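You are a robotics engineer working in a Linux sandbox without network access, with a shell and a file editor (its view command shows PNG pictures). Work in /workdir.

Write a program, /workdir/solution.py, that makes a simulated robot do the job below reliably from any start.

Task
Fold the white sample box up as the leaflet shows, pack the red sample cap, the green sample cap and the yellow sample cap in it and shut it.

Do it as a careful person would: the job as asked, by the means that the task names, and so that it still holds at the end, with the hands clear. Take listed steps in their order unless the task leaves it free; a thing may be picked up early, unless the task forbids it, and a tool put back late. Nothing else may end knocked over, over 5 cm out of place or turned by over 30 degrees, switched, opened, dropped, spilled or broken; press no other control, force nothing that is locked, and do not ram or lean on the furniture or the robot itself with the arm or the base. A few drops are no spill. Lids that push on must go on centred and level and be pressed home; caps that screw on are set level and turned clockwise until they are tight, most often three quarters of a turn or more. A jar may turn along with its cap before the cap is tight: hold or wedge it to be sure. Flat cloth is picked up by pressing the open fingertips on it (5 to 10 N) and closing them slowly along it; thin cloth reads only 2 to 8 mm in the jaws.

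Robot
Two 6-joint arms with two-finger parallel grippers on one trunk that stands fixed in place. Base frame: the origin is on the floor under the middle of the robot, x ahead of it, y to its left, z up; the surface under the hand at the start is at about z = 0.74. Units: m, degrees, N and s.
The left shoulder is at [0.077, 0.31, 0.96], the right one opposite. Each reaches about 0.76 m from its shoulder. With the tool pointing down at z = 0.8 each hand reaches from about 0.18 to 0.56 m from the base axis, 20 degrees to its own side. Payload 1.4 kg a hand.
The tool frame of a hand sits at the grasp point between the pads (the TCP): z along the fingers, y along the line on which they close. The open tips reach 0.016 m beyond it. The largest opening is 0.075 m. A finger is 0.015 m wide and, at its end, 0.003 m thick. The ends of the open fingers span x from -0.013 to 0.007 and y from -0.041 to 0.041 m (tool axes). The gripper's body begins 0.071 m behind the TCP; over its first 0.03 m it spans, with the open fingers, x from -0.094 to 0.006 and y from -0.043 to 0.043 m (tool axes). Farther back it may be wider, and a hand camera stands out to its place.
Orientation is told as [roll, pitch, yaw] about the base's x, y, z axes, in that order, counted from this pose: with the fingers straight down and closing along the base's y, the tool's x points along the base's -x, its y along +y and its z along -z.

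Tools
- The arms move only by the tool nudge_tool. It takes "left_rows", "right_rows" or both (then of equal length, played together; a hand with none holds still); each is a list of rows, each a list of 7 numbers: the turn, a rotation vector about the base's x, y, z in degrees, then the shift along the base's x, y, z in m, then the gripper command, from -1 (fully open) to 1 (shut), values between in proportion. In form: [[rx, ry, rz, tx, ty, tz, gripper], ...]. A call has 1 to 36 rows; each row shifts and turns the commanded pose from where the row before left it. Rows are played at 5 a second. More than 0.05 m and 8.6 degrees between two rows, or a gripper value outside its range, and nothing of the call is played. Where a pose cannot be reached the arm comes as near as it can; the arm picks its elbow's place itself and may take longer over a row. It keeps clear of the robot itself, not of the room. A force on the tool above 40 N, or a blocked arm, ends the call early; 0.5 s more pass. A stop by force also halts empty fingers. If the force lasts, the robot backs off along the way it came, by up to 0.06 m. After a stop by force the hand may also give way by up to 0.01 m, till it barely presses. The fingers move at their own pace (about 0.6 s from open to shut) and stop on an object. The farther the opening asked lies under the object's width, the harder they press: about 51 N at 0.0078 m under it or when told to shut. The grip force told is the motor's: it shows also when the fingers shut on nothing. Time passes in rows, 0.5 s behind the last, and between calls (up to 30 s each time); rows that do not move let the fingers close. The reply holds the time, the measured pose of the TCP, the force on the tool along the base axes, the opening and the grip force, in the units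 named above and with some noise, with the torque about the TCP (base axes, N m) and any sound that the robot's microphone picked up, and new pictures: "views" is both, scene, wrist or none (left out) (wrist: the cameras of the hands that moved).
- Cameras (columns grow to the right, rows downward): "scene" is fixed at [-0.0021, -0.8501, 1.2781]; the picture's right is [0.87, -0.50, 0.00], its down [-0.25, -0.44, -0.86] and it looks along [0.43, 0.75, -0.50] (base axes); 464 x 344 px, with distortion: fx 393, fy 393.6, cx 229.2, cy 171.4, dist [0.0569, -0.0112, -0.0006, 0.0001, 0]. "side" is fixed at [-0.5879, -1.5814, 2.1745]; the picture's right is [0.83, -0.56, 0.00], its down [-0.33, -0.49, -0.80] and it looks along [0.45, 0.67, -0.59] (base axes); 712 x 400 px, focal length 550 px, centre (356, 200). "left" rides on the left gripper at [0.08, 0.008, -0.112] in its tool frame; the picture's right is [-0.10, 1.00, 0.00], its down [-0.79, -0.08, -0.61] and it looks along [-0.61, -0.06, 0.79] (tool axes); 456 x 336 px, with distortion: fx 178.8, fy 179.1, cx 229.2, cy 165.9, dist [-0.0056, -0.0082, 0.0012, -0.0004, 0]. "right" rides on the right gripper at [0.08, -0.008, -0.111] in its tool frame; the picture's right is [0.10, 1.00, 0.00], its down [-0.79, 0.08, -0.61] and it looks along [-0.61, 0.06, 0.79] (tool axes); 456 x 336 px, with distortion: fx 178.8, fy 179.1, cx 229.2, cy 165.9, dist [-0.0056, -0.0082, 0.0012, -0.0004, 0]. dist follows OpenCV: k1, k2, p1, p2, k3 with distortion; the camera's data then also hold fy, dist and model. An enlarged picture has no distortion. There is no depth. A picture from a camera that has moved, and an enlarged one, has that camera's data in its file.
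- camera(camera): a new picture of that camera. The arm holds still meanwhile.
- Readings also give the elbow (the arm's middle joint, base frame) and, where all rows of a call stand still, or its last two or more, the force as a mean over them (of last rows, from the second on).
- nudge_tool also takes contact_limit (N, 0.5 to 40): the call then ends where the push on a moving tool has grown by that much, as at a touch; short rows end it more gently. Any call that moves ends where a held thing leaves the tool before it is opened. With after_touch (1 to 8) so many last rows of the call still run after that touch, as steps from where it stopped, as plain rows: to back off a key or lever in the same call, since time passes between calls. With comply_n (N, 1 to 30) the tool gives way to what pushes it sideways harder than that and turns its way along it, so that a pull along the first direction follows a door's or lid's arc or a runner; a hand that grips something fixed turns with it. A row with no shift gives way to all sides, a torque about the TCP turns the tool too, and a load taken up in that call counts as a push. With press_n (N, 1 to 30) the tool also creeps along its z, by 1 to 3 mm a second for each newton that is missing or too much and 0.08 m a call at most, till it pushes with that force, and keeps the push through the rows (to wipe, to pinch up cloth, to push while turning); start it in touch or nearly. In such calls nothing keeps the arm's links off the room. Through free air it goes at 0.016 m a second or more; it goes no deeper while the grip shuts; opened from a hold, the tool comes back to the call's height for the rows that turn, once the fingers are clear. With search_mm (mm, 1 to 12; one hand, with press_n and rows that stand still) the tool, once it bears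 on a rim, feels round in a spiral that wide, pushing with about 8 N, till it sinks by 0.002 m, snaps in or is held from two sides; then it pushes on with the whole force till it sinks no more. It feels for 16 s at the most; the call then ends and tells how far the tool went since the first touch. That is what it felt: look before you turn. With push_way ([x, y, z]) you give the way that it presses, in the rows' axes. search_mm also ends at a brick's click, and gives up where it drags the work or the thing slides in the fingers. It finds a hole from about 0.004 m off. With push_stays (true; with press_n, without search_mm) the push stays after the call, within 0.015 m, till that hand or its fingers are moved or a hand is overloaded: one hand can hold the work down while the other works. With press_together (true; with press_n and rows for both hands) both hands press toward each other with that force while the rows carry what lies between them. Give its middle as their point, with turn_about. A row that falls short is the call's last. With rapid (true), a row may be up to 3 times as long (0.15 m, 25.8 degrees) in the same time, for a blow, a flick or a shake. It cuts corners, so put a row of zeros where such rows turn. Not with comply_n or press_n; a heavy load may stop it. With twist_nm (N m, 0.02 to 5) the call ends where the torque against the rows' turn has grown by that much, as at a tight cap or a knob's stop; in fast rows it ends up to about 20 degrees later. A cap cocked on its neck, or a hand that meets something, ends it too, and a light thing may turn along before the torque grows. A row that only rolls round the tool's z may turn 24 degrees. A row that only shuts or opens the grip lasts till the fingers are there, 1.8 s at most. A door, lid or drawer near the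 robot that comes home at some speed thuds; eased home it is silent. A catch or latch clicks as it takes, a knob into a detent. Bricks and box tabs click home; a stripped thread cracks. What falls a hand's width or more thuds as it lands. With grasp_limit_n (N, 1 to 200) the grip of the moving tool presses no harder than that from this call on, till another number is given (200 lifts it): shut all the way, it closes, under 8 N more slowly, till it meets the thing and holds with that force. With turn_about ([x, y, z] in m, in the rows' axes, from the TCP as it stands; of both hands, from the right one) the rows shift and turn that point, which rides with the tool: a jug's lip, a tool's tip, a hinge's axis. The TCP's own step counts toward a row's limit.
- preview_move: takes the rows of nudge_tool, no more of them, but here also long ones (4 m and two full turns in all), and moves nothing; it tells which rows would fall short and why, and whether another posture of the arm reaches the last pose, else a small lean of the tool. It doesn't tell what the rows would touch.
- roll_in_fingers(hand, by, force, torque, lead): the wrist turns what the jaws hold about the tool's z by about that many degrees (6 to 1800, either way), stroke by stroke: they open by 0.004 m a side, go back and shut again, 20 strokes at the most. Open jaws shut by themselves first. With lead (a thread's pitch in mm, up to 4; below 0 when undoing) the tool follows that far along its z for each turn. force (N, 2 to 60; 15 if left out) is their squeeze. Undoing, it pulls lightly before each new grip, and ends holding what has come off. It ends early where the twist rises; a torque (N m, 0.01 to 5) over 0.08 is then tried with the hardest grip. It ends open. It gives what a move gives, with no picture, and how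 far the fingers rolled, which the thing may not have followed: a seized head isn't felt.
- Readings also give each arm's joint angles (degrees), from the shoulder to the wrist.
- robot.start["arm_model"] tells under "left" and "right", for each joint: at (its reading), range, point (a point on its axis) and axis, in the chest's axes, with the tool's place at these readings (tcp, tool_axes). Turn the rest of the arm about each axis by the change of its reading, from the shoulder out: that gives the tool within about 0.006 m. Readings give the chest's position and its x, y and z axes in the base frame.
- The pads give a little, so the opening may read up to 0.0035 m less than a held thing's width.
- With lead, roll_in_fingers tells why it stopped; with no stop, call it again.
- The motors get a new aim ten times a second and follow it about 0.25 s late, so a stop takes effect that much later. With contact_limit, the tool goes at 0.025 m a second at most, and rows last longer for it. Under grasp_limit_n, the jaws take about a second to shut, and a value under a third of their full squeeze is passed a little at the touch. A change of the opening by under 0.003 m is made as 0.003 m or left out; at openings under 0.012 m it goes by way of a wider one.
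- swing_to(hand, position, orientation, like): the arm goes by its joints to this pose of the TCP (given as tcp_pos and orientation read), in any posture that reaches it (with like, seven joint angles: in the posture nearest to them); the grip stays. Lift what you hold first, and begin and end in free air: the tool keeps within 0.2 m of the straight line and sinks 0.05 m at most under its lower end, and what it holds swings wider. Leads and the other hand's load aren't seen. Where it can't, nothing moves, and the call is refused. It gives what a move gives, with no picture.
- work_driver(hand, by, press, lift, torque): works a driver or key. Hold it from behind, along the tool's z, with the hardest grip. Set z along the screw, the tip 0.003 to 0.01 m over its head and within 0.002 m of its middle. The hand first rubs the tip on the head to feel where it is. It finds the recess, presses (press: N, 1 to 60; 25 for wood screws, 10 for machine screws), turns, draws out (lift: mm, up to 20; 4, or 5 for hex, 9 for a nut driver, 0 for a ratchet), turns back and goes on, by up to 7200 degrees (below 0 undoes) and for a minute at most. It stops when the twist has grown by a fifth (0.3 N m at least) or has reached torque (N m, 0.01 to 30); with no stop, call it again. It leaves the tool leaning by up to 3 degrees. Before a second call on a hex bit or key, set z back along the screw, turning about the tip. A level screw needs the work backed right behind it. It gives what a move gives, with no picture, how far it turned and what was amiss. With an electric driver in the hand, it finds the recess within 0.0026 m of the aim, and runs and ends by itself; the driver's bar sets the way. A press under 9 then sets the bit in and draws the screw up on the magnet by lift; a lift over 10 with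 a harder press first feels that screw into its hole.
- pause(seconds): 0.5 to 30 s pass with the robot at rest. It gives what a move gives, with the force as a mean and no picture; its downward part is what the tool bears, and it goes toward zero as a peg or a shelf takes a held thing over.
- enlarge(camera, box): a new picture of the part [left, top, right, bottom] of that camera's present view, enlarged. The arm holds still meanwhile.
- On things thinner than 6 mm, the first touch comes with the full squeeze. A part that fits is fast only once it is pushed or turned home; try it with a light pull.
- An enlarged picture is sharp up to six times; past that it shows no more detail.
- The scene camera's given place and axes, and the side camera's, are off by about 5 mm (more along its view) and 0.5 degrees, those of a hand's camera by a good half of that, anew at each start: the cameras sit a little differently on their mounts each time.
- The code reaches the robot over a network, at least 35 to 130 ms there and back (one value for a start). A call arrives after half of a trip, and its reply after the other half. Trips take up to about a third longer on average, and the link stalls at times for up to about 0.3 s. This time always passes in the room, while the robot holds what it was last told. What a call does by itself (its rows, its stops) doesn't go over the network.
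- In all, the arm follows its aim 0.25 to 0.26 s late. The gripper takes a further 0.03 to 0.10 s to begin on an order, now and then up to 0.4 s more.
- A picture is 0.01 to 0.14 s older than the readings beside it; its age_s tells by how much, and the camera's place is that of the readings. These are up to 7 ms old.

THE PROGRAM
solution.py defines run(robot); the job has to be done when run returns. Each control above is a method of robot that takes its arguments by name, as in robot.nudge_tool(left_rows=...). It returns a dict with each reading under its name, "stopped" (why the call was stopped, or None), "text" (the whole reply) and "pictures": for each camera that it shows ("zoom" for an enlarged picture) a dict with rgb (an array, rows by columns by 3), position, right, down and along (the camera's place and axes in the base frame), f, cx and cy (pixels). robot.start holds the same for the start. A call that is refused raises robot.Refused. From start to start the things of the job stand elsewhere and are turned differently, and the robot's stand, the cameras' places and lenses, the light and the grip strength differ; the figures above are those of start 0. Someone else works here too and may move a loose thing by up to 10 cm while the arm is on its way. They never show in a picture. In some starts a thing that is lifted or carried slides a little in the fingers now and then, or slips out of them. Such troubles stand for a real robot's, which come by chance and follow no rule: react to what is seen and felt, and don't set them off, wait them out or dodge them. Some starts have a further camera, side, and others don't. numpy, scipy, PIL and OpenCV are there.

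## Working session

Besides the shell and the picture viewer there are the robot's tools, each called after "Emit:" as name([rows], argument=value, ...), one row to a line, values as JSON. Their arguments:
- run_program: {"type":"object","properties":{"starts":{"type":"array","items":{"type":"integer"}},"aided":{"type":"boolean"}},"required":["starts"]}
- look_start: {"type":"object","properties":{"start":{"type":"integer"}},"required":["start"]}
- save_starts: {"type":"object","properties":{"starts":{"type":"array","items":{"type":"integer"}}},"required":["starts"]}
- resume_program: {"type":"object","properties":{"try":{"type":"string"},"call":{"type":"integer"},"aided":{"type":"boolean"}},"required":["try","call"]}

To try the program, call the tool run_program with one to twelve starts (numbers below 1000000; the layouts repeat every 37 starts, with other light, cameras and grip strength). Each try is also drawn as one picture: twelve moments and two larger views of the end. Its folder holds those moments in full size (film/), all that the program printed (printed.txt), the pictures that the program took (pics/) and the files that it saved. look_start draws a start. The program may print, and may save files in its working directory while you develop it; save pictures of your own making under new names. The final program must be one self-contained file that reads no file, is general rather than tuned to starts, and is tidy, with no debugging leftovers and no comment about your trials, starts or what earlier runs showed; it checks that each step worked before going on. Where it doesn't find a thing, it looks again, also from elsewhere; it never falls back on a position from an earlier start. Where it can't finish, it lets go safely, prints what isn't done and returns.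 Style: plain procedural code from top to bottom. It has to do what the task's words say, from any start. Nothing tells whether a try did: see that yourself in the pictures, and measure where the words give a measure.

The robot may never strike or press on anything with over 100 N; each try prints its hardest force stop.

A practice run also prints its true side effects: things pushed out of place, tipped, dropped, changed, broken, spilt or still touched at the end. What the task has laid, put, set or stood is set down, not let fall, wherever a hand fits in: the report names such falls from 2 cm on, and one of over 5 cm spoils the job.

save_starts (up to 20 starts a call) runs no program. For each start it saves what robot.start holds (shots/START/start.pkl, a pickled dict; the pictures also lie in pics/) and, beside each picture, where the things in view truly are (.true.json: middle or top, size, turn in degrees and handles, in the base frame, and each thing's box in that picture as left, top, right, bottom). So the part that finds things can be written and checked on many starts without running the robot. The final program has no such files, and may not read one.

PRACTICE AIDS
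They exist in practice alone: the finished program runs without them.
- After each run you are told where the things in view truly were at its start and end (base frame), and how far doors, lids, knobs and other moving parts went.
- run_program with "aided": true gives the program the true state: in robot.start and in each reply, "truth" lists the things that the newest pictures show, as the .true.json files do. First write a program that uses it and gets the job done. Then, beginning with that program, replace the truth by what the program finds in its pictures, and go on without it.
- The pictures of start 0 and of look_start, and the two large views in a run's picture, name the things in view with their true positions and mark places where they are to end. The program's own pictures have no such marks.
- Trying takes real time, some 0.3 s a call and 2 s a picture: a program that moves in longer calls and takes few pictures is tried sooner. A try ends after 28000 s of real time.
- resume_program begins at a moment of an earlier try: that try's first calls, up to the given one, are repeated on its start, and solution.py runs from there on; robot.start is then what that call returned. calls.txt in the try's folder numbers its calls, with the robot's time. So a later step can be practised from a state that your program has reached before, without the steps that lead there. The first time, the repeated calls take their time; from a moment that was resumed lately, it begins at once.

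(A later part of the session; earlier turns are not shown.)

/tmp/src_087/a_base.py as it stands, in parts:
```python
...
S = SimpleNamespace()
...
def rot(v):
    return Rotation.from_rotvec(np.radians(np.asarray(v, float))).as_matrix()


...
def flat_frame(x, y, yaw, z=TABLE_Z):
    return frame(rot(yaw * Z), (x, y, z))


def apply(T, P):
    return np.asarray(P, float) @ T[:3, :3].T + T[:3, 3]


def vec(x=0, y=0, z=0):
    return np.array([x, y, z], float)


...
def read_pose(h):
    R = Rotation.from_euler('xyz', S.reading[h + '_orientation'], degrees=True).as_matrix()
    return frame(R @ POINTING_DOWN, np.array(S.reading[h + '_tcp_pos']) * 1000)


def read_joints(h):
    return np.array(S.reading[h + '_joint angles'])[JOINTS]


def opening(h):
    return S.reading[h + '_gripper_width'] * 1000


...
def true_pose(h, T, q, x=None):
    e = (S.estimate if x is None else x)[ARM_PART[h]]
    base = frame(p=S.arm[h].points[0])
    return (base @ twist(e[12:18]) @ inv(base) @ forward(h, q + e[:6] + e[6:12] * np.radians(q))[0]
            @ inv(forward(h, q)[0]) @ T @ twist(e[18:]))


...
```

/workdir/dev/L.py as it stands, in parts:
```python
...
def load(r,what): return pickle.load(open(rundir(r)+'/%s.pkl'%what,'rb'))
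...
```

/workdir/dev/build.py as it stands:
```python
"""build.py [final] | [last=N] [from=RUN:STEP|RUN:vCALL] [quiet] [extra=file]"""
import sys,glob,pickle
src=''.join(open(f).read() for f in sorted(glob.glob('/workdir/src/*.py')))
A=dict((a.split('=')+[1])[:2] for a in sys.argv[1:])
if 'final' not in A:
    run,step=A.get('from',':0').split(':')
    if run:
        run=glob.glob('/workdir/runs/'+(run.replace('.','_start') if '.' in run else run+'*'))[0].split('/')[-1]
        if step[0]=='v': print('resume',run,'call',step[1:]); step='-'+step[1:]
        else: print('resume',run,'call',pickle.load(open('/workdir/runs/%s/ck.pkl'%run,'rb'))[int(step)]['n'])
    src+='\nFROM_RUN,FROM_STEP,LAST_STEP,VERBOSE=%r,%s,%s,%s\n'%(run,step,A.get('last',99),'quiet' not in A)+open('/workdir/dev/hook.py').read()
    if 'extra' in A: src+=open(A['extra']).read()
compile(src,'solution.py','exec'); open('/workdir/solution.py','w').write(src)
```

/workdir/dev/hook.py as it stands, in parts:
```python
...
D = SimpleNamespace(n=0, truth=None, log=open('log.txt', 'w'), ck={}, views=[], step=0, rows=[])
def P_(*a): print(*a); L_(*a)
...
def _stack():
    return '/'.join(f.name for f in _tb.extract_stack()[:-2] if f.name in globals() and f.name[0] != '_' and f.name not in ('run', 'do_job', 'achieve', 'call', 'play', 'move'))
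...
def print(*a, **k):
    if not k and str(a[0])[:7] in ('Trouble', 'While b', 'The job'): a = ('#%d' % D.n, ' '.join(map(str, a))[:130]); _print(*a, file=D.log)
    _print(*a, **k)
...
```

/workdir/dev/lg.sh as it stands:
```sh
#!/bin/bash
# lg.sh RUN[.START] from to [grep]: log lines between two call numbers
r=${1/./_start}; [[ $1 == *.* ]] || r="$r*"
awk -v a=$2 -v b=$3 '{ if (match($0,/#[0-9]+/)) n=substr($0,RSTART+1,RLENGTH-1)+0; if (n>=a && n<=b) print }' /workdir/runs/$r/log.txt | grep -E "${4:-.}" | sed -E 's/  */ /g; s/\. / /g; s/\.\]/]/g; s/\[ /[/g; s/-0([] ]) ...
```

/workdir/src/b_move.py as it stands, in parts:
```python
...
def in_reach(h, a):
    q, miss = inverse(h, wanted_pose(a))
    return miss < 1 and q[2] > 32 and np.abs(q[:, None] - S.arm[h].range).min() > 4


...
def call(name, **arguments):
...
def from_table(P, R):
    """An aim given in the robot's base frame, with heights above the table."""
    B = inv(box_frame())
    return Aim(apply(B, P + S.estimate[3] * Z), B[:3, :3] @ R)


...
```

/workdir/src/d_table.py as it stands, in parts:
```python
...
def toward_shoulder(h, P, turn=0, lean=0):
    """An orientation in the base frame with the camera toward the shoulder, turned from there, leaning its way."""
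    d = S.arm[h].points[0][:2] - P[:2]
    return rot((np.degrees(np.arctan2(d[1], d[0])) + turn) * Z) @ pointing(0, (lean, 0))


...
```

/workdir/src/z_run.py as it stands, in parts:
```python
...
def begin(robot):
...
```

View /workdir/pics/m.png

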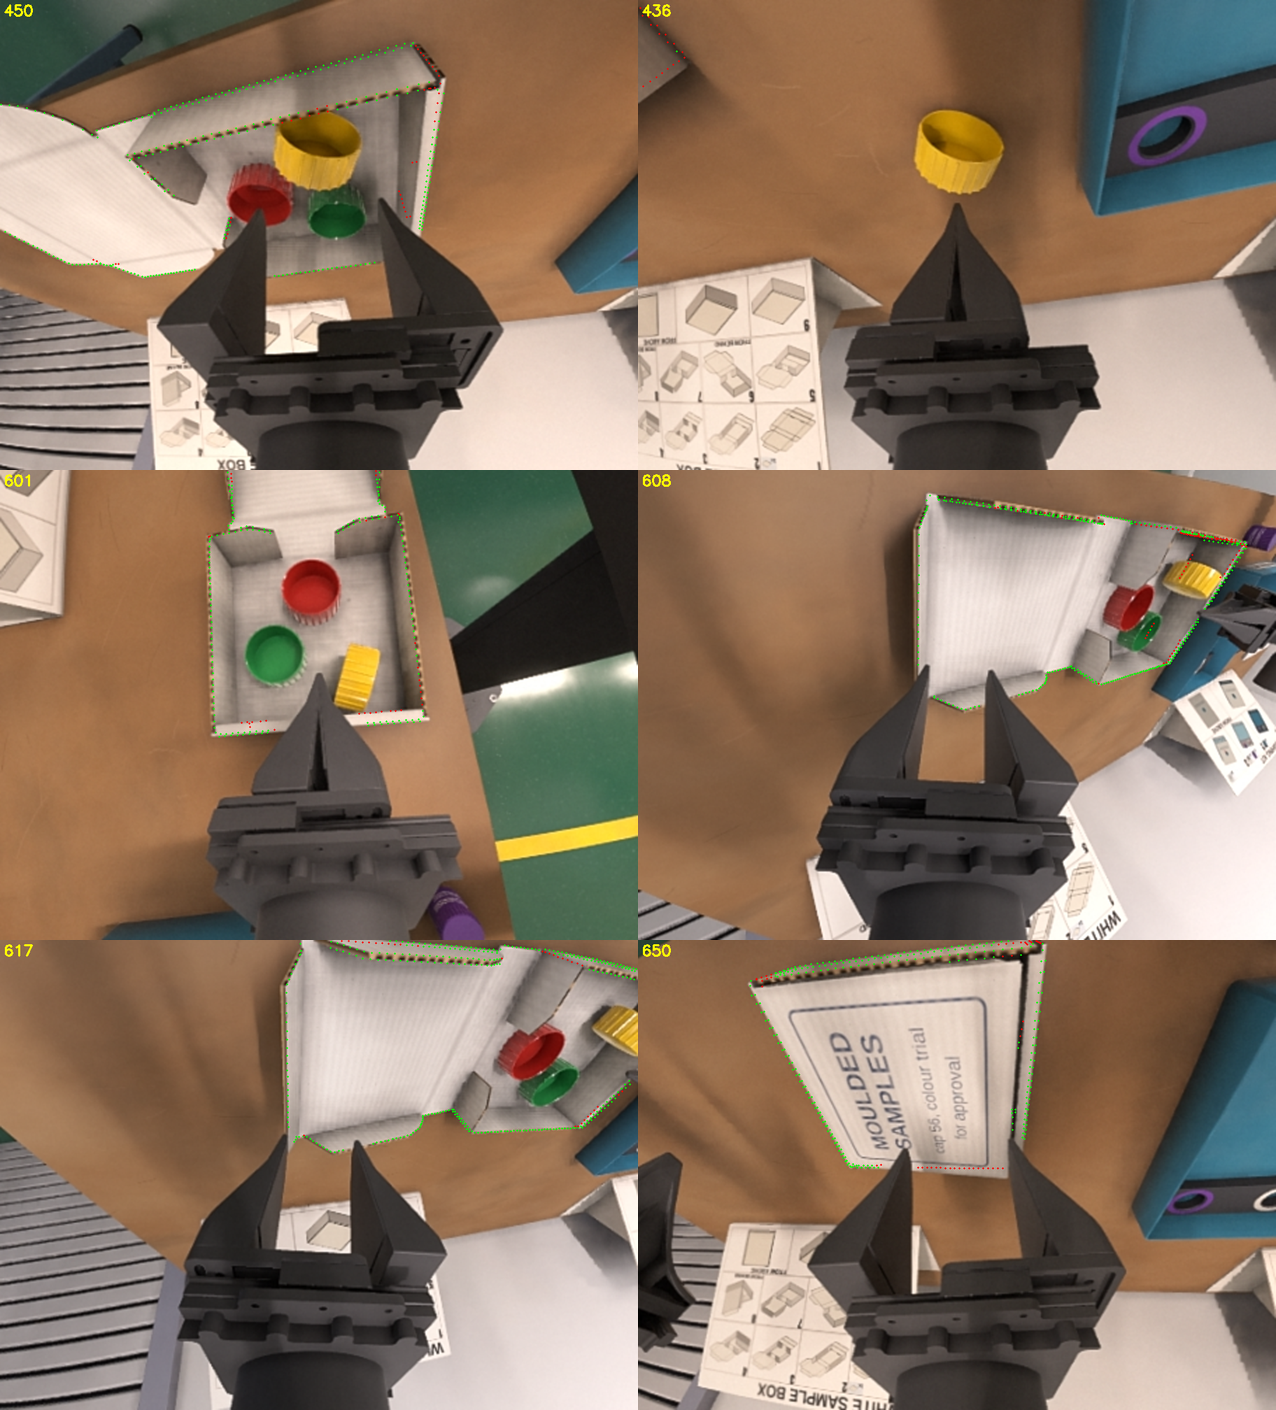

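```bash
cd /workdir; cat > dev/q.py <<'E'
exec(open('/workdir/dev/L.py').read())
for v in load('091.7','views'):
    T=v['truth']
    if 448<v['n']<605 and 'yellow sample cap' in T:
        B=flat_frame(*np.array(T['']['centre'][:2])*1000,T['']['yaw']); print(v['n'],v['stack'][-45:-20],apply(inv(B),np.array(T['yellow sample cap']['centre'])*1000).round(0),end=' | ')
E
python3 dev/q.py; echo; W=170 dev/lg.sh 091.7 503 520 | grep -v lag
```

```text
450 pac [ 51. -20.  32.] | 453 fold_wing/go_to/ [ 51. -20.  32.] | 464 fold_wing/go_to/ [ 41. -38.  32.] | 468 fold_wing/side_hand [ 41. -38.  32.] | 474 fold_wing/push [ 41. -38.  32.] | 492 fold_wing/in [ 36. -51.  32.] | 497 fold_wing/crease/ [ 36. -52.  32.] | 507 fold_wing/crease/pinch/in [ 36. -51.  32.] | 510 fold_wing/crease/ [ 36. -51.  32.] | 523 recove [ 36. -52.  32.] | 526 recove [ 36. -52.  32.] | 529 recove [ 36. -52.  32.] | 532 recove [ 36. -52.  32.] | 535 fold_wing/side_hand [ 36. -52.  32.] | 541 fold_wing/push [ 36. -52.  32.] | 559 fold_wing/in [ 36. -52.  32.] | 564 fold_flap/crease/ [ 36. -52.  32.] | 574 fold_flap/crease/pinch/in [ 36. -52.  32.] | 578 fold_flap [ 36. -52.  32.] | 584 fold_flap/push [ 36. -51.  32.] | 597 fold_flap/in [ 36. -51.  32.] | 601 shut_lid/steady [ 36. -51.  32.] | 
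 #503 fold_wing/crease/pinch r [-75 277 7] w36 F[2 -2 20]
 #504 fold_wing/crease/pinch r [-96 277 20] w75 F[-1 0 6]
 #505 fold_wing/crease/pinch r [-149 277 88] w75 F[2 0 -2]
#507 SEE r crease/pinch/inspect/look ok 176/0.97 box 405,37,176 (410,28,175) rs=90 ls=90 rfe=93(90) rbe=95 lfe=94 lbe=85 fw=89 wt=80 iw=98 lf=0 rlw=92 llw=5
 #508 crease/pinch/travel r [-95 278 71] w75 F[0 0 -1]
#510 SEE r crease/pinch/look ok 153/0.98 box 405,37,176 (410,28,175) rs=90 ls=90 rfe=93(90) rbe=95 lfe=94 lbe=85 fw=89 wt=80 iw=98 lf=0 rlw=92 llw=5
 #511 crease/pinch/settle r [-95 276 14] w75 F[1 1 0]
 #512 crease/pinch/settle r [-92 277 10] w75 F[1 0 0]
 #513 fold_wing/crease/pinch r [-93 277 3] w75 F[0 0 4]
 #514 fold_wing/crease/pinch r [-93 277 0] w74 F[5 0 21]
 #515 fold_wing/crease/pinch r [-97 278 0] w60 F[0 0 20]
#516 STOP fold_wing/crease/pinch stopped in row 10 (right hand): the arm was blocked (hand on something outside); the comma
 #516 fold_wing/crease/pinch r [-99 277 15] w34 F[1 0 0]
#516 Trouble before a wing is up: stopped in row 10 (right hand): the arm was blocked (hand on something outside); the commanded pose i
 #517 recover/back_off l [154 -339 194] w75 F[0 -1 0]
 #518 recover/back_off l [154 -339 194] w75 F[0 0 0]
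 #519 recover/back_off r [-83 279 6] w0 F[1 0 0]
 #520 recover/back_off r [-79 280 93] w0 F[-1 0 0]
```

```bash
cd /workdir; cat > dev/x5.py <<'E'
_play0 = play
def play(*a, **k):
    _play0(*a, **k)
    if 'move_cap' in _stack() and 'pull_cap' not in _stack() and 'park' not in _stack():
        call('pause', seconds=0.5); call('camera', camera='left'); T = D.truth; t = T.get('yellow sample cap')
        P_('#%d w%.1f' % (D.n, opening('left')), true_pose('left', read_pose('left'), read_joints('left'))[:3, 3].round(0), t and (np.array(t['centre']) * 1000).round(0), t and t['size'])
E
python3 dev/build.py from=091.7:17 last=17 extra=dev/x5.py; grep -h 'move_cap l' runs/091_start*/log.txt | grep -oE ' w(5|6)[0-9] ' | sort | uniq -c
```

```text
resume 091_start7 call 422
      3  w56 
     39  w57 
      3  w60 
```

Emit:
resume_program(try="091_start7", call=422, aided=true)

```text
start 7: the program ran to its end; ended at 715 s after 56 calls; force stops 0; side effects: none; picture: runs/092_start7/film.png
truly, at the start (base frame, m): white sample box middle [0.467, -0.203, 0.741], turned 168.0 degrees; red sample cap middle [0.47, 0.183, 0.753], turned -80.0 degrees; white sample box inside top [0.467, -0.204, 0.743], turned 168.0 degrees; green sample cap middle [0.382, 0.127, 0.753], turned 101.0 degrees; yellow sample cap middle [0.646, 0.131, 0.753], turned 166.0 degrees; white sample box right side middle [0.358, -0.179, 0.741], turned to 0.0 degrees (shut 90.0, open 0.0); white sample box right front ear middle [0.382, -0.064, 0.741], turned to -0.0 degrees (shut 90.0, open 0.0); white sample box right back ear middle [0.334, -0.294, 0.741], turned to 0.0 degrees (shut 90.0, open 0.0); white sample box front wall middle [0.492, -0.088, 0.741],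 turned to -0.0 degrees (shut 90.0, open 0.0); purple paste jar middle [0.335, 0.295, 0.759], turned -90.0 degrees; white sample box wall top middle [0.498, -0.06, 0.741], turned to -0.0 degrees (shut 90.0, open 0.0); white sample box inner wall middle [0.504, -0.032, 0.741], turned to 0.0 degrees (shut 90.0, open 0.0); white sample box back wall middle [0.443, -0.317, 0.741], turned to -0.0 degrees (shut 90.0, open 0.0); white sample box right lid wing middle [0.32, -0.409, 0.741], turned to 0.0 degrees (shut 90.0, open 0.0); white sample box left side middle [0.577, -0.226, 0.741], turned to 0.0 degrees (shut 90.0, open 0.0); white sample box left front ear middle [0.601, -0.111, 0.741], turned to -0.0 degrees (shut 90.0, open 0.0)
truly, at the end (base frame, m): white sample box middle [0.391, -0.043, 0.741], turned 178.0 degrees; red sample cap middle [0.388, -0.086, 0.756], turned -34.0 degrees; white sample box inside top [0.391, -0.045, 0.743], turned 178.0 degrees; green sample cap middle [0.429, -0.024, 0.756], turned 139.0 degrees; yellow sample cap middle [0.342, -0.02, 0.772], turned -113.0 degrees; white sample box right side middle [0.304, -0.041, 0.767], turned to 90.5 degrees (shut 90.0, open 0.0); white sample box wall top middle [0.393, 0.045, 0.793], turned to 80.9 degrees (shut 90.0, open 0.0); white sample box right front ear middle [0.336, 0.047, 0.767], turned to 89.6 degrees (shut 90.0, open 0.0); white sample box inner wall middle [0.393, 0.041, 0.768], turned to 98.2 degrees (shut 90.0, open 0.0); white sample box front wall middle [0.393, 0.048, 0.767], turned to 89.5 degrees (shut 90.0, open 0.0); white sample box right back ear middle [0.33, -0.128, 0.767], turned to 92.8 degrees (shut 90.0, open 0.0); white sample box left front ear middle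 [0.451, 0.043, 0.767], turned to 89.6 degrees (shut 90.0, open 0.0); white sample box left side middle [0.477, -0.046, 0.767], turned to 89.4 degrees (shut 90.0, open 0.0); white sample box left back ear middle [0.446, -0.136, 0.767], turned to 85.3 degrees (shut 90.0, open 0.0); white sample box back wall middle [0.387, -0.161, 0.741], turned to -0.0 degrees (shut 90.0, open 0.0); white sample box lid flap middle [0.38, -0.38, 0.742], turned to 0.0 degrees (shut 90.0, open 0.0)
truly, parts that move: white sample box right side turns from 90 (shut) to 0 (open) degrees: 0 at the start, 0 to 160.9 on the way, 90.5 at the end; white sample box right front ear turns from 90 (shut) to 0 (open) degrees: -0 at the start, -77.8 to 172 on the way, 89.6 at the end; white sample box right back ear turns from 90 (shut) to 0 (open) degrees: 0 at the start, -77.8 to 172 on the way, 92.8 at the end; white sample box front wall turns from 90 (shut) to 0 (open) degrees: -0 at the start, -0.1 to 90.7 on the way, 89.5 at the end; white sample box wall top turns from 90 (shut) to 0 (open) degrees: -0 at the start, -0.1 to 97.2 on the way, 80.9 at the end; white sample box inner wall turns from 90 (shut) to 0 (open) degrees: 0 at the start, -0.3 to 112.1 on the way, 98.2 at the end; white sample box back wall turns from 90 (shut) to 0 (open) degrees: -0 at the start, -1.9 to 0.1 on the way, -0 at the end; white sample box right lid wing turns from 90 (shut) to 0 (open) degrees: 0 at the start, 0 to 0 on the way, 0 at the end
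#433 w0.0 [564. 201. 836.] [580. 187. 769.] [0.058, 0.058, 0.026]
#438 w0.0 [578. 193. 835.] [580. 187. 769.] [0.058, 0.058, 0.026]
#443 w75.2 [576. 193. 796.] [580. 187. 769.] [0.058, 0.058, 0.026]
#446 w75.2 [579. 192. 800.] [580. 187. 769.] [0.058, 0.058, 0.026]
#449 w75.2 [578. 190. 768.] [580. 187. 769.] [0.058, 0.058, 0.026]
#452 w59.2 [577. 190. 764.] [580. 183. 770.] [0.058, 0.058, 0.026]
#455 w59.2 [574. 190. 826.] [576. 183. 832.] [0.058, 0.058, 0.026]
#458 w59.2 [344. -17. 830.] [343. -22. 837.] [0.058, 0.058, 0.026]
#461 w59.2 [343. -17. 811.] [342. -21. 817.] [0.058, 0.058, 0.026]
#464 w59.2 [344. -16. 811.] [343. -21. 818.] [0.058, 0.058, 0.026]
#467 w59.2 [345. -17. 778.] [344. -22. 785.] [0.058, 0.058, 0.026]
#470 w59.2 [343. -16. 766.] [342. -20. 773.] [0.058, 0.058, 0.026]
#473 w70.4 [344. -17. 766.] [342. -20. 772.] [0.058, 0.058, 0.026]
#476 w70.4 [342. -16. 838.] [342. -20. 772.] [0.058, 0.058, 0.026]
17@422 the yellow cap is packed x2: box 385,-38,180 (391,-43,178) rs=90 ls=91 rfe=93(90) rbe=94 lfe=94(90) lbe=85 fw=89 wt=81 iw=98
calls 478 clock 715.4
```

```bash
cd /workdir; W=160 dev/lg.sh 091.7 423 433; cat > dev/q.py <<'E'
exec(open('/workdir/dev/L.py').read())
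import json
for s in range(37):
    f=glob.glob('shots/%d/**/*.true.json'%s,recursive=True); P={}
    for g in f:
        J=json.load(open(g)); J=J if isinstance(J,list) else J['things']
        for t in J:
            if 'cap' in t['name']: P[t['name'][0]]=np.array(t['centre'][:2])*1000
    d={k:norm(p-[77,310]) for k,p in P.items()}
    print(s,' '.join('%s%.0f'%(k,v) for k,v in d.items() if v>520 or v<260),end=' | ')
z=pickle.load(open('shots/2/start.pkl','rb')); begin(types.SimpleNamespace(start=z)); print(); print(S.arm['left'].range)
S.estimate[:4]=0,0,0,740
for lean in range(0,65,5):
    out=[]
    for turn,z in ((0,7),(0,82),(90,3),(90,73)):
        r=max(r for r in range(300,800,5) if in_reach('left',from_table(vec(77+r*0.966,310-r*0.259,z),(rot(lean*np.cross(Z,vec(-.966,.259)))@toward_shoulder('left',vec(77+r*0.966,310-r*0.259),turn)))) or r==300)
        out.append(r)
    print(lean,out,end='; ')
E
python3 dev/q.py
```

```text
 #423 move_cap/pull_cap/hover/see_cap/travel l [-261 -181 74] w0 F[-1 0 0]
#425 CAPS yellow [639 141][646 131]
 #426 move_cap/pull_cap/settle l [-260 -179 39] w0 F[2 0 0]
 lag l [-1.1 1.3 -1.3] aim [-262 -177 38]
 #427 move_cap/pull_cap/settle l [-262 -177 36] w0 F[2 -1 0]
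 lag l [0.6 -0.3 2.1] aim [-262 -177 38]
 #428 pack/move_cap/pull_cap l [-261 -178 5] w0 F[2 0 3]
 #429 pack/move_cap/pull_cap l [-197 -229 3] w0 F[-1 2 3]
 #430 pack/move_cap/pull_cap l [-188 -234 65] w0 F[-2 0 -1]
 #431 move_cap/hover/see_cap/travel l [-183 -238 76] w0 F[1 0 0]
#433 CAPS yellow [582 189][579 187]
0 y527 | 1 y583 | 2 r241 | 3 r217 | 4 g671 | 5  | 6 y545 | 7 y596 | 8 r530 g661 | 9 y570 | 10 y244 | 11 y542 | 12 y578 | 13 r193 | 14 y552 | 15  | 16 g551 y686 | 17 y529 | 18 y578 | 19 r596 | 20 g537 y551 | 21 y229 | 22  | 23 y577 | 24 y637 | 25 g598 y610 | 26 y553 | 27 y596 | 28  | 29  | 30 y560 | 31 y592 | 32  | 33 y638 | 34  | 35  | 36 g560 | 
[[-148.  173.]
 [ -88.  118.]
 [   2.  175.]
 [ -88.   88.]
 [   2.  178.]
 [-118.  118.]]
0 [465, 455, 510, 500]; 5 [490, 475, 530, 520]; 10 [510, 500, 555, 545]; 15 [535, 525, 575, 570]; 20 [560, 545, 600, 590]; 25 [580, 570, 620, 610]; 30 [600, 590, 640, 635]; 35 [625, 615, 660, 655]; 40 [645, 635, 675, 675]; 45 [665, 660, 690, 690]; 50 [680, 680, 705, 705]; 55 [695, 695, 715, 720]; 60 [710, 710, 725, 730]; 
```

```bash
cd /workdir; ls; wc -l src/*; cat src/a_base.py src/b_move.py
```

```text
dev
pics
runs
shots
solution.py
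src
start0
  181 src/a_base.py
  253 src/b_move.py
  473 src/c_see.py
  322 src/d_table.py
  300 src/e_fold.py
  146 src/f_lid.py
   87 src/z_run.py
 1762 total
"""Fold the mailer box as its leaflet shows, pack the three sample caps and shut the lid.

Lengths are in mm, angles in degrees and forces in N. The box frame has its origin under the middle of the box's
floor, y toward the lid and z up. The hand cameras fit a hinged model of the card to each picture; that gives the
box's place, its fold angles and the errors of the arms' readings. The arms are soft, so a wanted force is made by
commanding the pose that the joints' springs need for it.
"""
import re
from collections import namedtuple
from types import SimpleNamespace

import cv2
import numpy as np
from numpy.linalg import inv, norm
from scipy.spatial.transform import Rotation

HANDS = ('left', 'right')
X, Y, Z = np.eye(3)
TIP = 16 * Z
TABLE_Z = 740
POINTING_DOWN = np.diag([-1., 1, -1])
JOINTS = [0, 1, 3, 4, 5, 6]
STIFFNESS = np.array([80, 80, 80, 10, 10, 10]) * 1000.
CAP_RADIUS, CAP_HEIGHT = 29, 26
COLOURS = ('red', 'green', 'yellow')

S = SimpleNamespace()


class Mishap(Exception):
    """A move went wrong; the step can be tried again."""


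class Failed(Exception):
    """The job can't be finished."""


# ---------------------------------------------------------------- geometry

def rot(v):
    return Rotation.from_rotvec(np.radians(np.asarray(v, float))).as_matrix()


def rotvec(R):
    return np.degrees(Rotation.from_matrix(R[:3, :3]).as_rotvec())


def frame(R=np.eye(3), p=(0, 0, 0)):
    T = np.eye(4)
    T[:3, :3], T[:3, 3] = R, p
    return T


def twist(x):
    return frame(rot(x[3:6]), x[:3])


def turn_about(point, v):
    R = rot(v)
    return frame(R, point - R @ point)


def flat_frame(x, y, yaw, z=TABLE_Z):
    return frame(rot(yaw * Z), (x, y, z))


def apply(T, P):
    return np.asarray(P, float) @ T[:3, :3].T + T[:3, 3]


def vec(x=0, y=0, z=0):
    return np.array([x, y, z], float)


def unit(v):
    return v / np.maximum(norm(v, axis=-1, keepdims=True), 1e-9)


def cos_sin(a):
    return np.cos(np.radians(a)), np.sin(np.radians(a))


def wrap(a):
    return (a + 180) % 360 - 180


def other(h):
    return 'left' if h == 'right' else 'right'


# ---------------------------------------------------------------- the arms and their errors

def read_pose(h):
    R = Rotation.from_euler('xyz', S.reading[h + '_orientation'], degrees=True).as_matrix()
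    return frame(R @ POINTING_DOWN, np.array(S.reading[h + '_tcp_pos']) * 1000)


def read_joints(h):
    return np.array(S.reading[h + '_joint angles'])[JOINTS]


def opening(h):
    return S.reading[h + '_gripper_width'] * 1000


def nearest_rotation(A):
    U, _, V = np.linalg.svd(A)
    return U @ V


def arm_model(start, h):
    m = start['arm_model'][h]
    chest = frame(nearest_rotation(np.array(start['chest axes']).T), np.array(start['chest position']) * 1000)
    tool = chest @ frame(nearest_rotation(np.array(m['tool_axes']).T), np.array(m['tcp']) * 1000)
    return SimpleNamespace(at=np.array(m['at'])[JOINTS], range=np.array(m['range'])[JOINTS], tool=tool,
                           points=apply(chest, np.array(m['point'])[JOINTS] * 1000),
                           axes=unit(np.array(m['axis'])[JOINTS] @ chest[:3, :3].T))


def forward(h, q):
    """The tool's pose, and a point and the axis of each joint."""
    m = S.arm[h]
    T, points, axes = np.eye(4), np.zeros((6, 3)), np.zeros((6, 3))
    for i, R in enumerate(rot(m.axes * (q - m.at)[:, None])):
        points[i], axes[i] = apply(T, m.points[i]), T[:3, :3] @ m.axes[i]
        T = T @ frame(R, m.points[i] - R @ m.points[i])
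    return T @ m.tool, points, axes


def inverse(h, T):
    """Joint angles for a pose, and by how much they miss it."""
    m = S.arm[h]
    d = T[:3, 3] - m.points[0]
    q = np.array([np.degrees(np.arctan2(d[1], d[0])) * m.axes[0, 2], 45, 85, 40, 90, 0])
    for _ in range(50):
        now, points, axes = forward(h, q)
        e = np.r_[T[:3, 3] - now[:3, 3], 200 * np.radians(rotvec(T @ inv(now)))]
        if norm(e) < 0.05:
            break
        J = np.c_[np.cross(axes, now[:3, 3] - points), 200 * axes].T
        dq = np.degrees(np.linalg.solve(J.T @ J + 10 * np.eye(6), J.T @ e))
        q = np.clip(q + dq * min(1, 20 / np.abs(dq).max()), *m.range.T)
    return q, norm(e)


# The estimate holds the box's x, y, yaw and z, and for each arm: joint offsets, joint scale errors, the error of
# its base, and what is left over at the hand in its present posture.
ARM_PART = {'left': slice(4, 28), 'right': slice(28, 52)}
ARM_SPREAD = np.array([1, 1, 1.5, 2, 2, 3] + [0.5] * 6 + [2.5, 2.5, 2.5, 0.4, 1, 0.3] + [1.2] * 3 + [0.4] * 3)


def box_frame(x=None):
    return flat_frame(*(S.estimate if x is None else x)[:4])


def true_pose(h, T, q, x=None):
    e = (S.estimate if x is None else x)[ARM_PART[h]]
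    base = frame(p=S.arm[h].points[0])
    return (base @ twist(e[12:18]) @ inv(base) @ forward(h, q + e[:6] + e[6:12] * np.radians(q))[0]
            @ inv(forward(h, q)[0]) @ T @ twist(e[18:]))


def hand_in_box(h):
    return inv(box_frame()) @ true_pose(h, read_pose(h), read_joints(h))


def where(h, at=TIP):
    return apply(hand_in_box(h), at)


def hand_parts(w):
    """Convex parts of a hand in its tool frame: the fingers, then the body."""
    tip = [(7, 0, 16), (-6, 0, 16), (7, 3, 16), (-6, 3, 16)]
    middle = [(7, 0, -12), (7, 8, -12), (-32, 0, -12), (-32, 8, -12)]
    root = [(7, 0, -64), (7, 29, -64), (-96, 0, -55), (-96, 12, -55)]
    fingers = [(np.array(p, float) + w / 2 * Y) * [1, s, 1] for p in (tip + middle, middle + root) for s in (1, -1)]
    return fingers + [np.array([(x, y, z) for x in (8, -96) for y in (-46, 46) for z in (-60, -150)], float)]


CAMERA_BODY = np.array([(x, y, z) for x in (68, 110) for y in (-24, 24) for z in (-102, -140)], float)

# ---------------------------------------------------------------- motion

# An aim puts the tool's point `at` on P with the orientation R (box frame), the jaws at w, pushing with F.
Aim = namedtuple('Aim', 'P R w F at', defaults=(0, vec(), TIP))


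def pointing(camera, *leans):
    """Fingers down with the camera toward that azimuth of the box; then the body leans toward (x, y), pair by pair."""
    R = rot((camera + 180) * Z) @ POINTING_DOWN
    for x, y in leans:
        R = rot((-y, x, 0)) @ R
    return R


def fingertip(R, toward, w):
    """The tip of the finger that lies toward the given direction."""
    return TIP + np.sign(R[:, 1] @ toward) * w / 2 * Y


def shifted(a, d):
    return a._replace(P=a.P + d, F=vec())


def wanted_pose(a):
    return box_frame() @ frame(a.R, a.P - a.R @ a.at)


def in_reach(h, a):
    q, miss = inverse(h, wanted_pose(a))
    return miss < 1 and q[2] > 32 and np.abs(q[:, None] - S.arm[h].range).min() > 4


def clear_of_trunk(a):
    """The hand and its camera keep off the plate that carries the arms."""
    P = apply(wanted_pose(a), np.vstack(hand_parts(75) + [CAMERA_BODY]))
    return np.hypot(np.maximum(P[:, 0] - 150, 0), np.maximum(P[:, 2] - 860, 0)).min() > 35


def eased(h, a, also=(), most=30):
    """The aim's orientation, leant toward the shoulder as far as the reach asks."""
    d = unit((apply(inv(box_frame()), S.arm[h].points[0]) - a.P) * [1, 1, 0])
    for lean in np.arange(0, most + 1, 3):
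        R = rot(lean * np.cross(Z, d)) @ a.R
        if all(in_reach(h, a._replace(P=P, R=R)) for P in (a.P, *also)):
            break
    return R


def springs(h, q, a):
    """The joints' deflection that makes an aim's force, and the share of it at which the arm isn't taken for blocked."""
    now, points, axes = forward(h, q)
    J = np.cross(axes, apply(now, a.at) - points)
    give = J @ box_frame()[:3, :3] @ a.F / STIFFNESS
    return np.degrees(give), 68 / max(norm(give @ J) - 2.7 * norm(a.F), 68)


def command(h, a):
    """The pose to command for an aim, and the jaws' opening."""
    T = wanted_pose(a)
    q, _ = inverse(h, T)
    give, share = springs(h, q, a)
    T = forward(h, q + share * give)[0] @ inv(forward(h, q)[0]) @ T @ inv(true_pose(h, T, q)) @ T
    return frame(p=S.bias[h][:3]) @ turn_about(apply(T, a.at), S.bias[h][3:]) @ T, a.w


def call(name, **arguments):
    try:
        reply = getattr(S.robot, name)(**arguments)
    except S.robot.Refused as refusal:
        raise Mishap(str(refusal))
    if 'left_tcp_pos' in reply:
        S.reading = reply
    S.clicks += sum(str(v).count('click') for k, v in reply.items() if 'sound' in k or 'heard' in k)
    return reply


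def part_way(A, B, t):
    return frame(rot(t * rotvec(B @ inv(A))) @ A[:3, :3], A[:3, 3] + t * (B - A)[:3, 3])


def steps_to(h, goals, step, turn):
    out, last = [], S.sent[h][0]
    for T, w in goals:
        n = max(1, int(np.ceil(max(norm((T - last)[:3, 3]) / step, norm(rotvec(T @ inv(last))) / turn) - 1e-6)))
        out += [(part_way(last, T, i / n), w) for i in range(1, n + 1)]
        last = T
    return out


def row_between(A, B, w):
    return [float(v) for v in (*rotvec(B @ inv(A)), *(B - A)[:3, 3] / 1000, np.clip(1 - w / 37.5, -1, 1))]


def play(goals, step=20, turn=8, wait=0, **options):
    """Send commanded poses as rows, the hands in step. A row that falls short ends its call; the rest is sent anew."""
    paths = {h: steps_to(h, G, step, turn) for h, G in goals.items()}
    n = max(map(len, paths.values())) + wait
    paths = {h: path + path[-1:] * (n - len(path)) for h, path in paths.items()}
    for _ in range(n // 36 + 4):
        poses = {h: [S.sent[h]] + steps_to(h, path[:36], 49, 8.5)[:36] for h, path in paths.items()}
        count = max(map(len, poses.values())) - 1
        poses = {h: P + P[-1:] * (count + 1 - len(P)) for h, P in poses.items()}
        rows = {h + '_rows': [row_between(A, B, w) for (A, _), (B, w) in zip(P, P[1:])] for h, P in poses.items()}
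        reply = call('nudge_tool', **rows, **options)
        short = {h: re.search(r'row (\d+):.*?short by ([\d.]+) m and ([\d.]+)', str(v)) for h in paths
                 for k, v in reply.items() if k.startswith(h + ' hand out of reach')}
        count = min([count] + [int(m[1]) for m in short.values() if m])
        for h, P in poses.items():
            (A, _), (B, w) = P[count - 1:count + 1]
            if short.get(h):
                missed = (1000 * float(short[h][2]) + 3 * float(short[h][3])) / (
                    norm((B - A)[:3, 3]) + 3 * norm(rotvec(B @ inv(A))) + 0.1)
                B = part_way(B, A, min(missed, 1))
            S.sent[h] = read_pose(h) if reply.get('stopped') else B, w
        if reply.get('stopped'):
            raise Mishap(reply['stopped'])
        paths = {h: path[count:] for h, path in paths.items()}
        if not any(paths.values()):
            return
    raise Mishap('an arm cannot get to where it is wanted')


def take_stock(h):
    """In free air a hand stands where it was sent; if it doesn't, its command is taken from its reading."""
    T, (sent, w) = read_pose(h), S.sent[h]
    astray = norm((T - sent)[:3, 3]) > 9 or norm(rotvec(T @ inv(sent))) > 3
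    if astray:
        S.sent[h] = T, w
    return astray


def move(h, *aims, steady=True, **options):
    """Move one hand through its aims. A hand that holds the box down answers the push, and the box follows it."""
    goals, o = {h: [command(h, a) for a in aims]}, other(h)
    if S.holding[o] and steady:
        goals[o] = [holding_command(o, -0.8 * aims[-1].F)]
    play(goals, **options)
    if S.holding[o]:
        now = apply(box_frame(), where(o))
        S.estimate[:2] += (now - S.held_at)[:2]
        S.held_at = now


def learn(h, a, gain=1., most=60):
    """Take the hand's lag behind an aim into its later commands."""
    T, B = hand_in_box(h), box_frame()[:3, :3]
    e = a.P - apply(T, a.at)
    S.bias[h] = S.bias[h] + gain * np.r_[B @ e, B @ rotvec(a.R @ T[:3, :3].T)]
    S.bias[h][:3] *= min(1, most / max(norm(S.bias[h][:3]), 1e-6))
    S.bias[h][3:] = np.clip(S.bias[h][3:], -12, 12)
    return norm(e)


def forget(h):
    S.bias[h] = np.zeros(6)


def settle(h, a, times=2, step=15):
    for i in range(times):
        move(h, a, step=step, wait=1)
        miss = learn(h, a, 0.7 if i else 1)
        if miss > 25:
            raise Mishap('the %s hand is held up' % h)
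        if miss < 1.5:
            break


def trace(h, aims, gain=0.7, most=40, step=15, limit=28, **options):
    for a in aims:
        move(h, a, step=step, turn=5, wait=1, **options)
        if learn(h, a, gain, most) > limit:
            raise Mishap('the %s hand is held up' % h)


def lowest(T):
    return apply(T, np.vstack(hand_parts(40) + [CAMERA_BODY]))[:, 2].min() - S.estimate[3]


def travel(h, a, clear=75):
    """Go through free air by the joints, with the hand kept above everything on the table."""
    forget(h)
    start, (goal, w) = S.sent[h][0], command(h, a)
    q0, q1 = inverse(h, start)[0], inverse(h, goal)[0]
    n = int(max(np.abs(q1 - q0).max() / 7, norm((goal - start)[:3, 3]) / 35)) + 1
    path = [start]
    for t in np.arange(1, n) / n:
        path.append(frame(forward(h, q0 + t * (q1 - q0))[0][:3, :3], start[:3, 3] + t * (goal - start)[:3, 3]))
    path = [frame(p=max(0, clear - lowest(T)) * Z) @ T for T in path + [goal]]
    play({h: [(T, w) for T in path + [goal]]}, step=40, turn=8.4, wait=1)
    if take_stock(h):
        if norm((S.sent[h][0] - goal)[:3, 3]) > 40:
            raise Mishap('the %s hand is held up' % h)
        play({h: [(goal, w)]}, wait=1)


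def from_table(P, R):
    """An aim given in the robot's base frame, with heights above the table."""
    B = inv(box_frame())
    return Aim(apply(B, P + S.estimate[3] * Z), B[:3, :3] @ R)


def park(h, clear=75):
    release(h)
    a = from_table(vec(280, 380 if h == 'left' else -380, 200), POINTING_DOWN)
    if norm(where(h) - a.P) > 30:
        travel(h, a._replace(w=75), clear)


def holding_command(h, side=vec()):
    q, _ = inverse(h, wanted_pose(S.holding[h]))
    for share in np.arange(1, 0.3, -0.05):
        a = S.holding[h]._replace(F=side * [1, 1, 0] + share * S.holding[h].F)
        if springs(h, q, a)[1] == 1:
            break
    return command(h, a)


def hold(h, P, R, force=18):
    """Press the card down on the table with the shut fingertips."""
    if S.holding[h] and norm(S.holding[h].P - P) < 1:
        return
    release(h)
    a = Aim(P, eased(h, Aim(P, R), [P + 70 * Z]), F=-force * Z)
    travel(h, shifted(a, 70 * Z))
    look(h)
    move(h, shifted(a, 8 * Z), step=25)
    move(h, a._replace(F=-2 * Z), step=4, wait=1)
    S.holding[h] = a
    play({h: [holding_command(h)]}, step=25, wait=1)
    S.held_at = apply(box_frame(), where(h))


def release(h):
    a, S.holding[h] = S.holding[h], None
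    if a:
        move(h, shifted(a, 0), shifted(a, 85 * Z), step=25)


def back_off():
    """Stop pushing, let go, and lift both hands straight up."""
    S.holding = dict.fromkeys(HANDS)
    for h in HANDS:
        T, w = read_pose(h), opening(h)
        if w > 1 and S.reading[h + '_grasp_force'] > 3:
            w = min(75, w + 18)
        forget(h)
        try:
            play({h: [(T, w)]}, step=30, wait=3, grasp_limit_n=200)
            play({h: [(frame(p=max(0, 90 - lowest(T)) * Z) @ T, w)]}, step=15, wait=1)
        except Mishap as trouble:
            print('While backing off:', trouble)
        take_stock(h)
```

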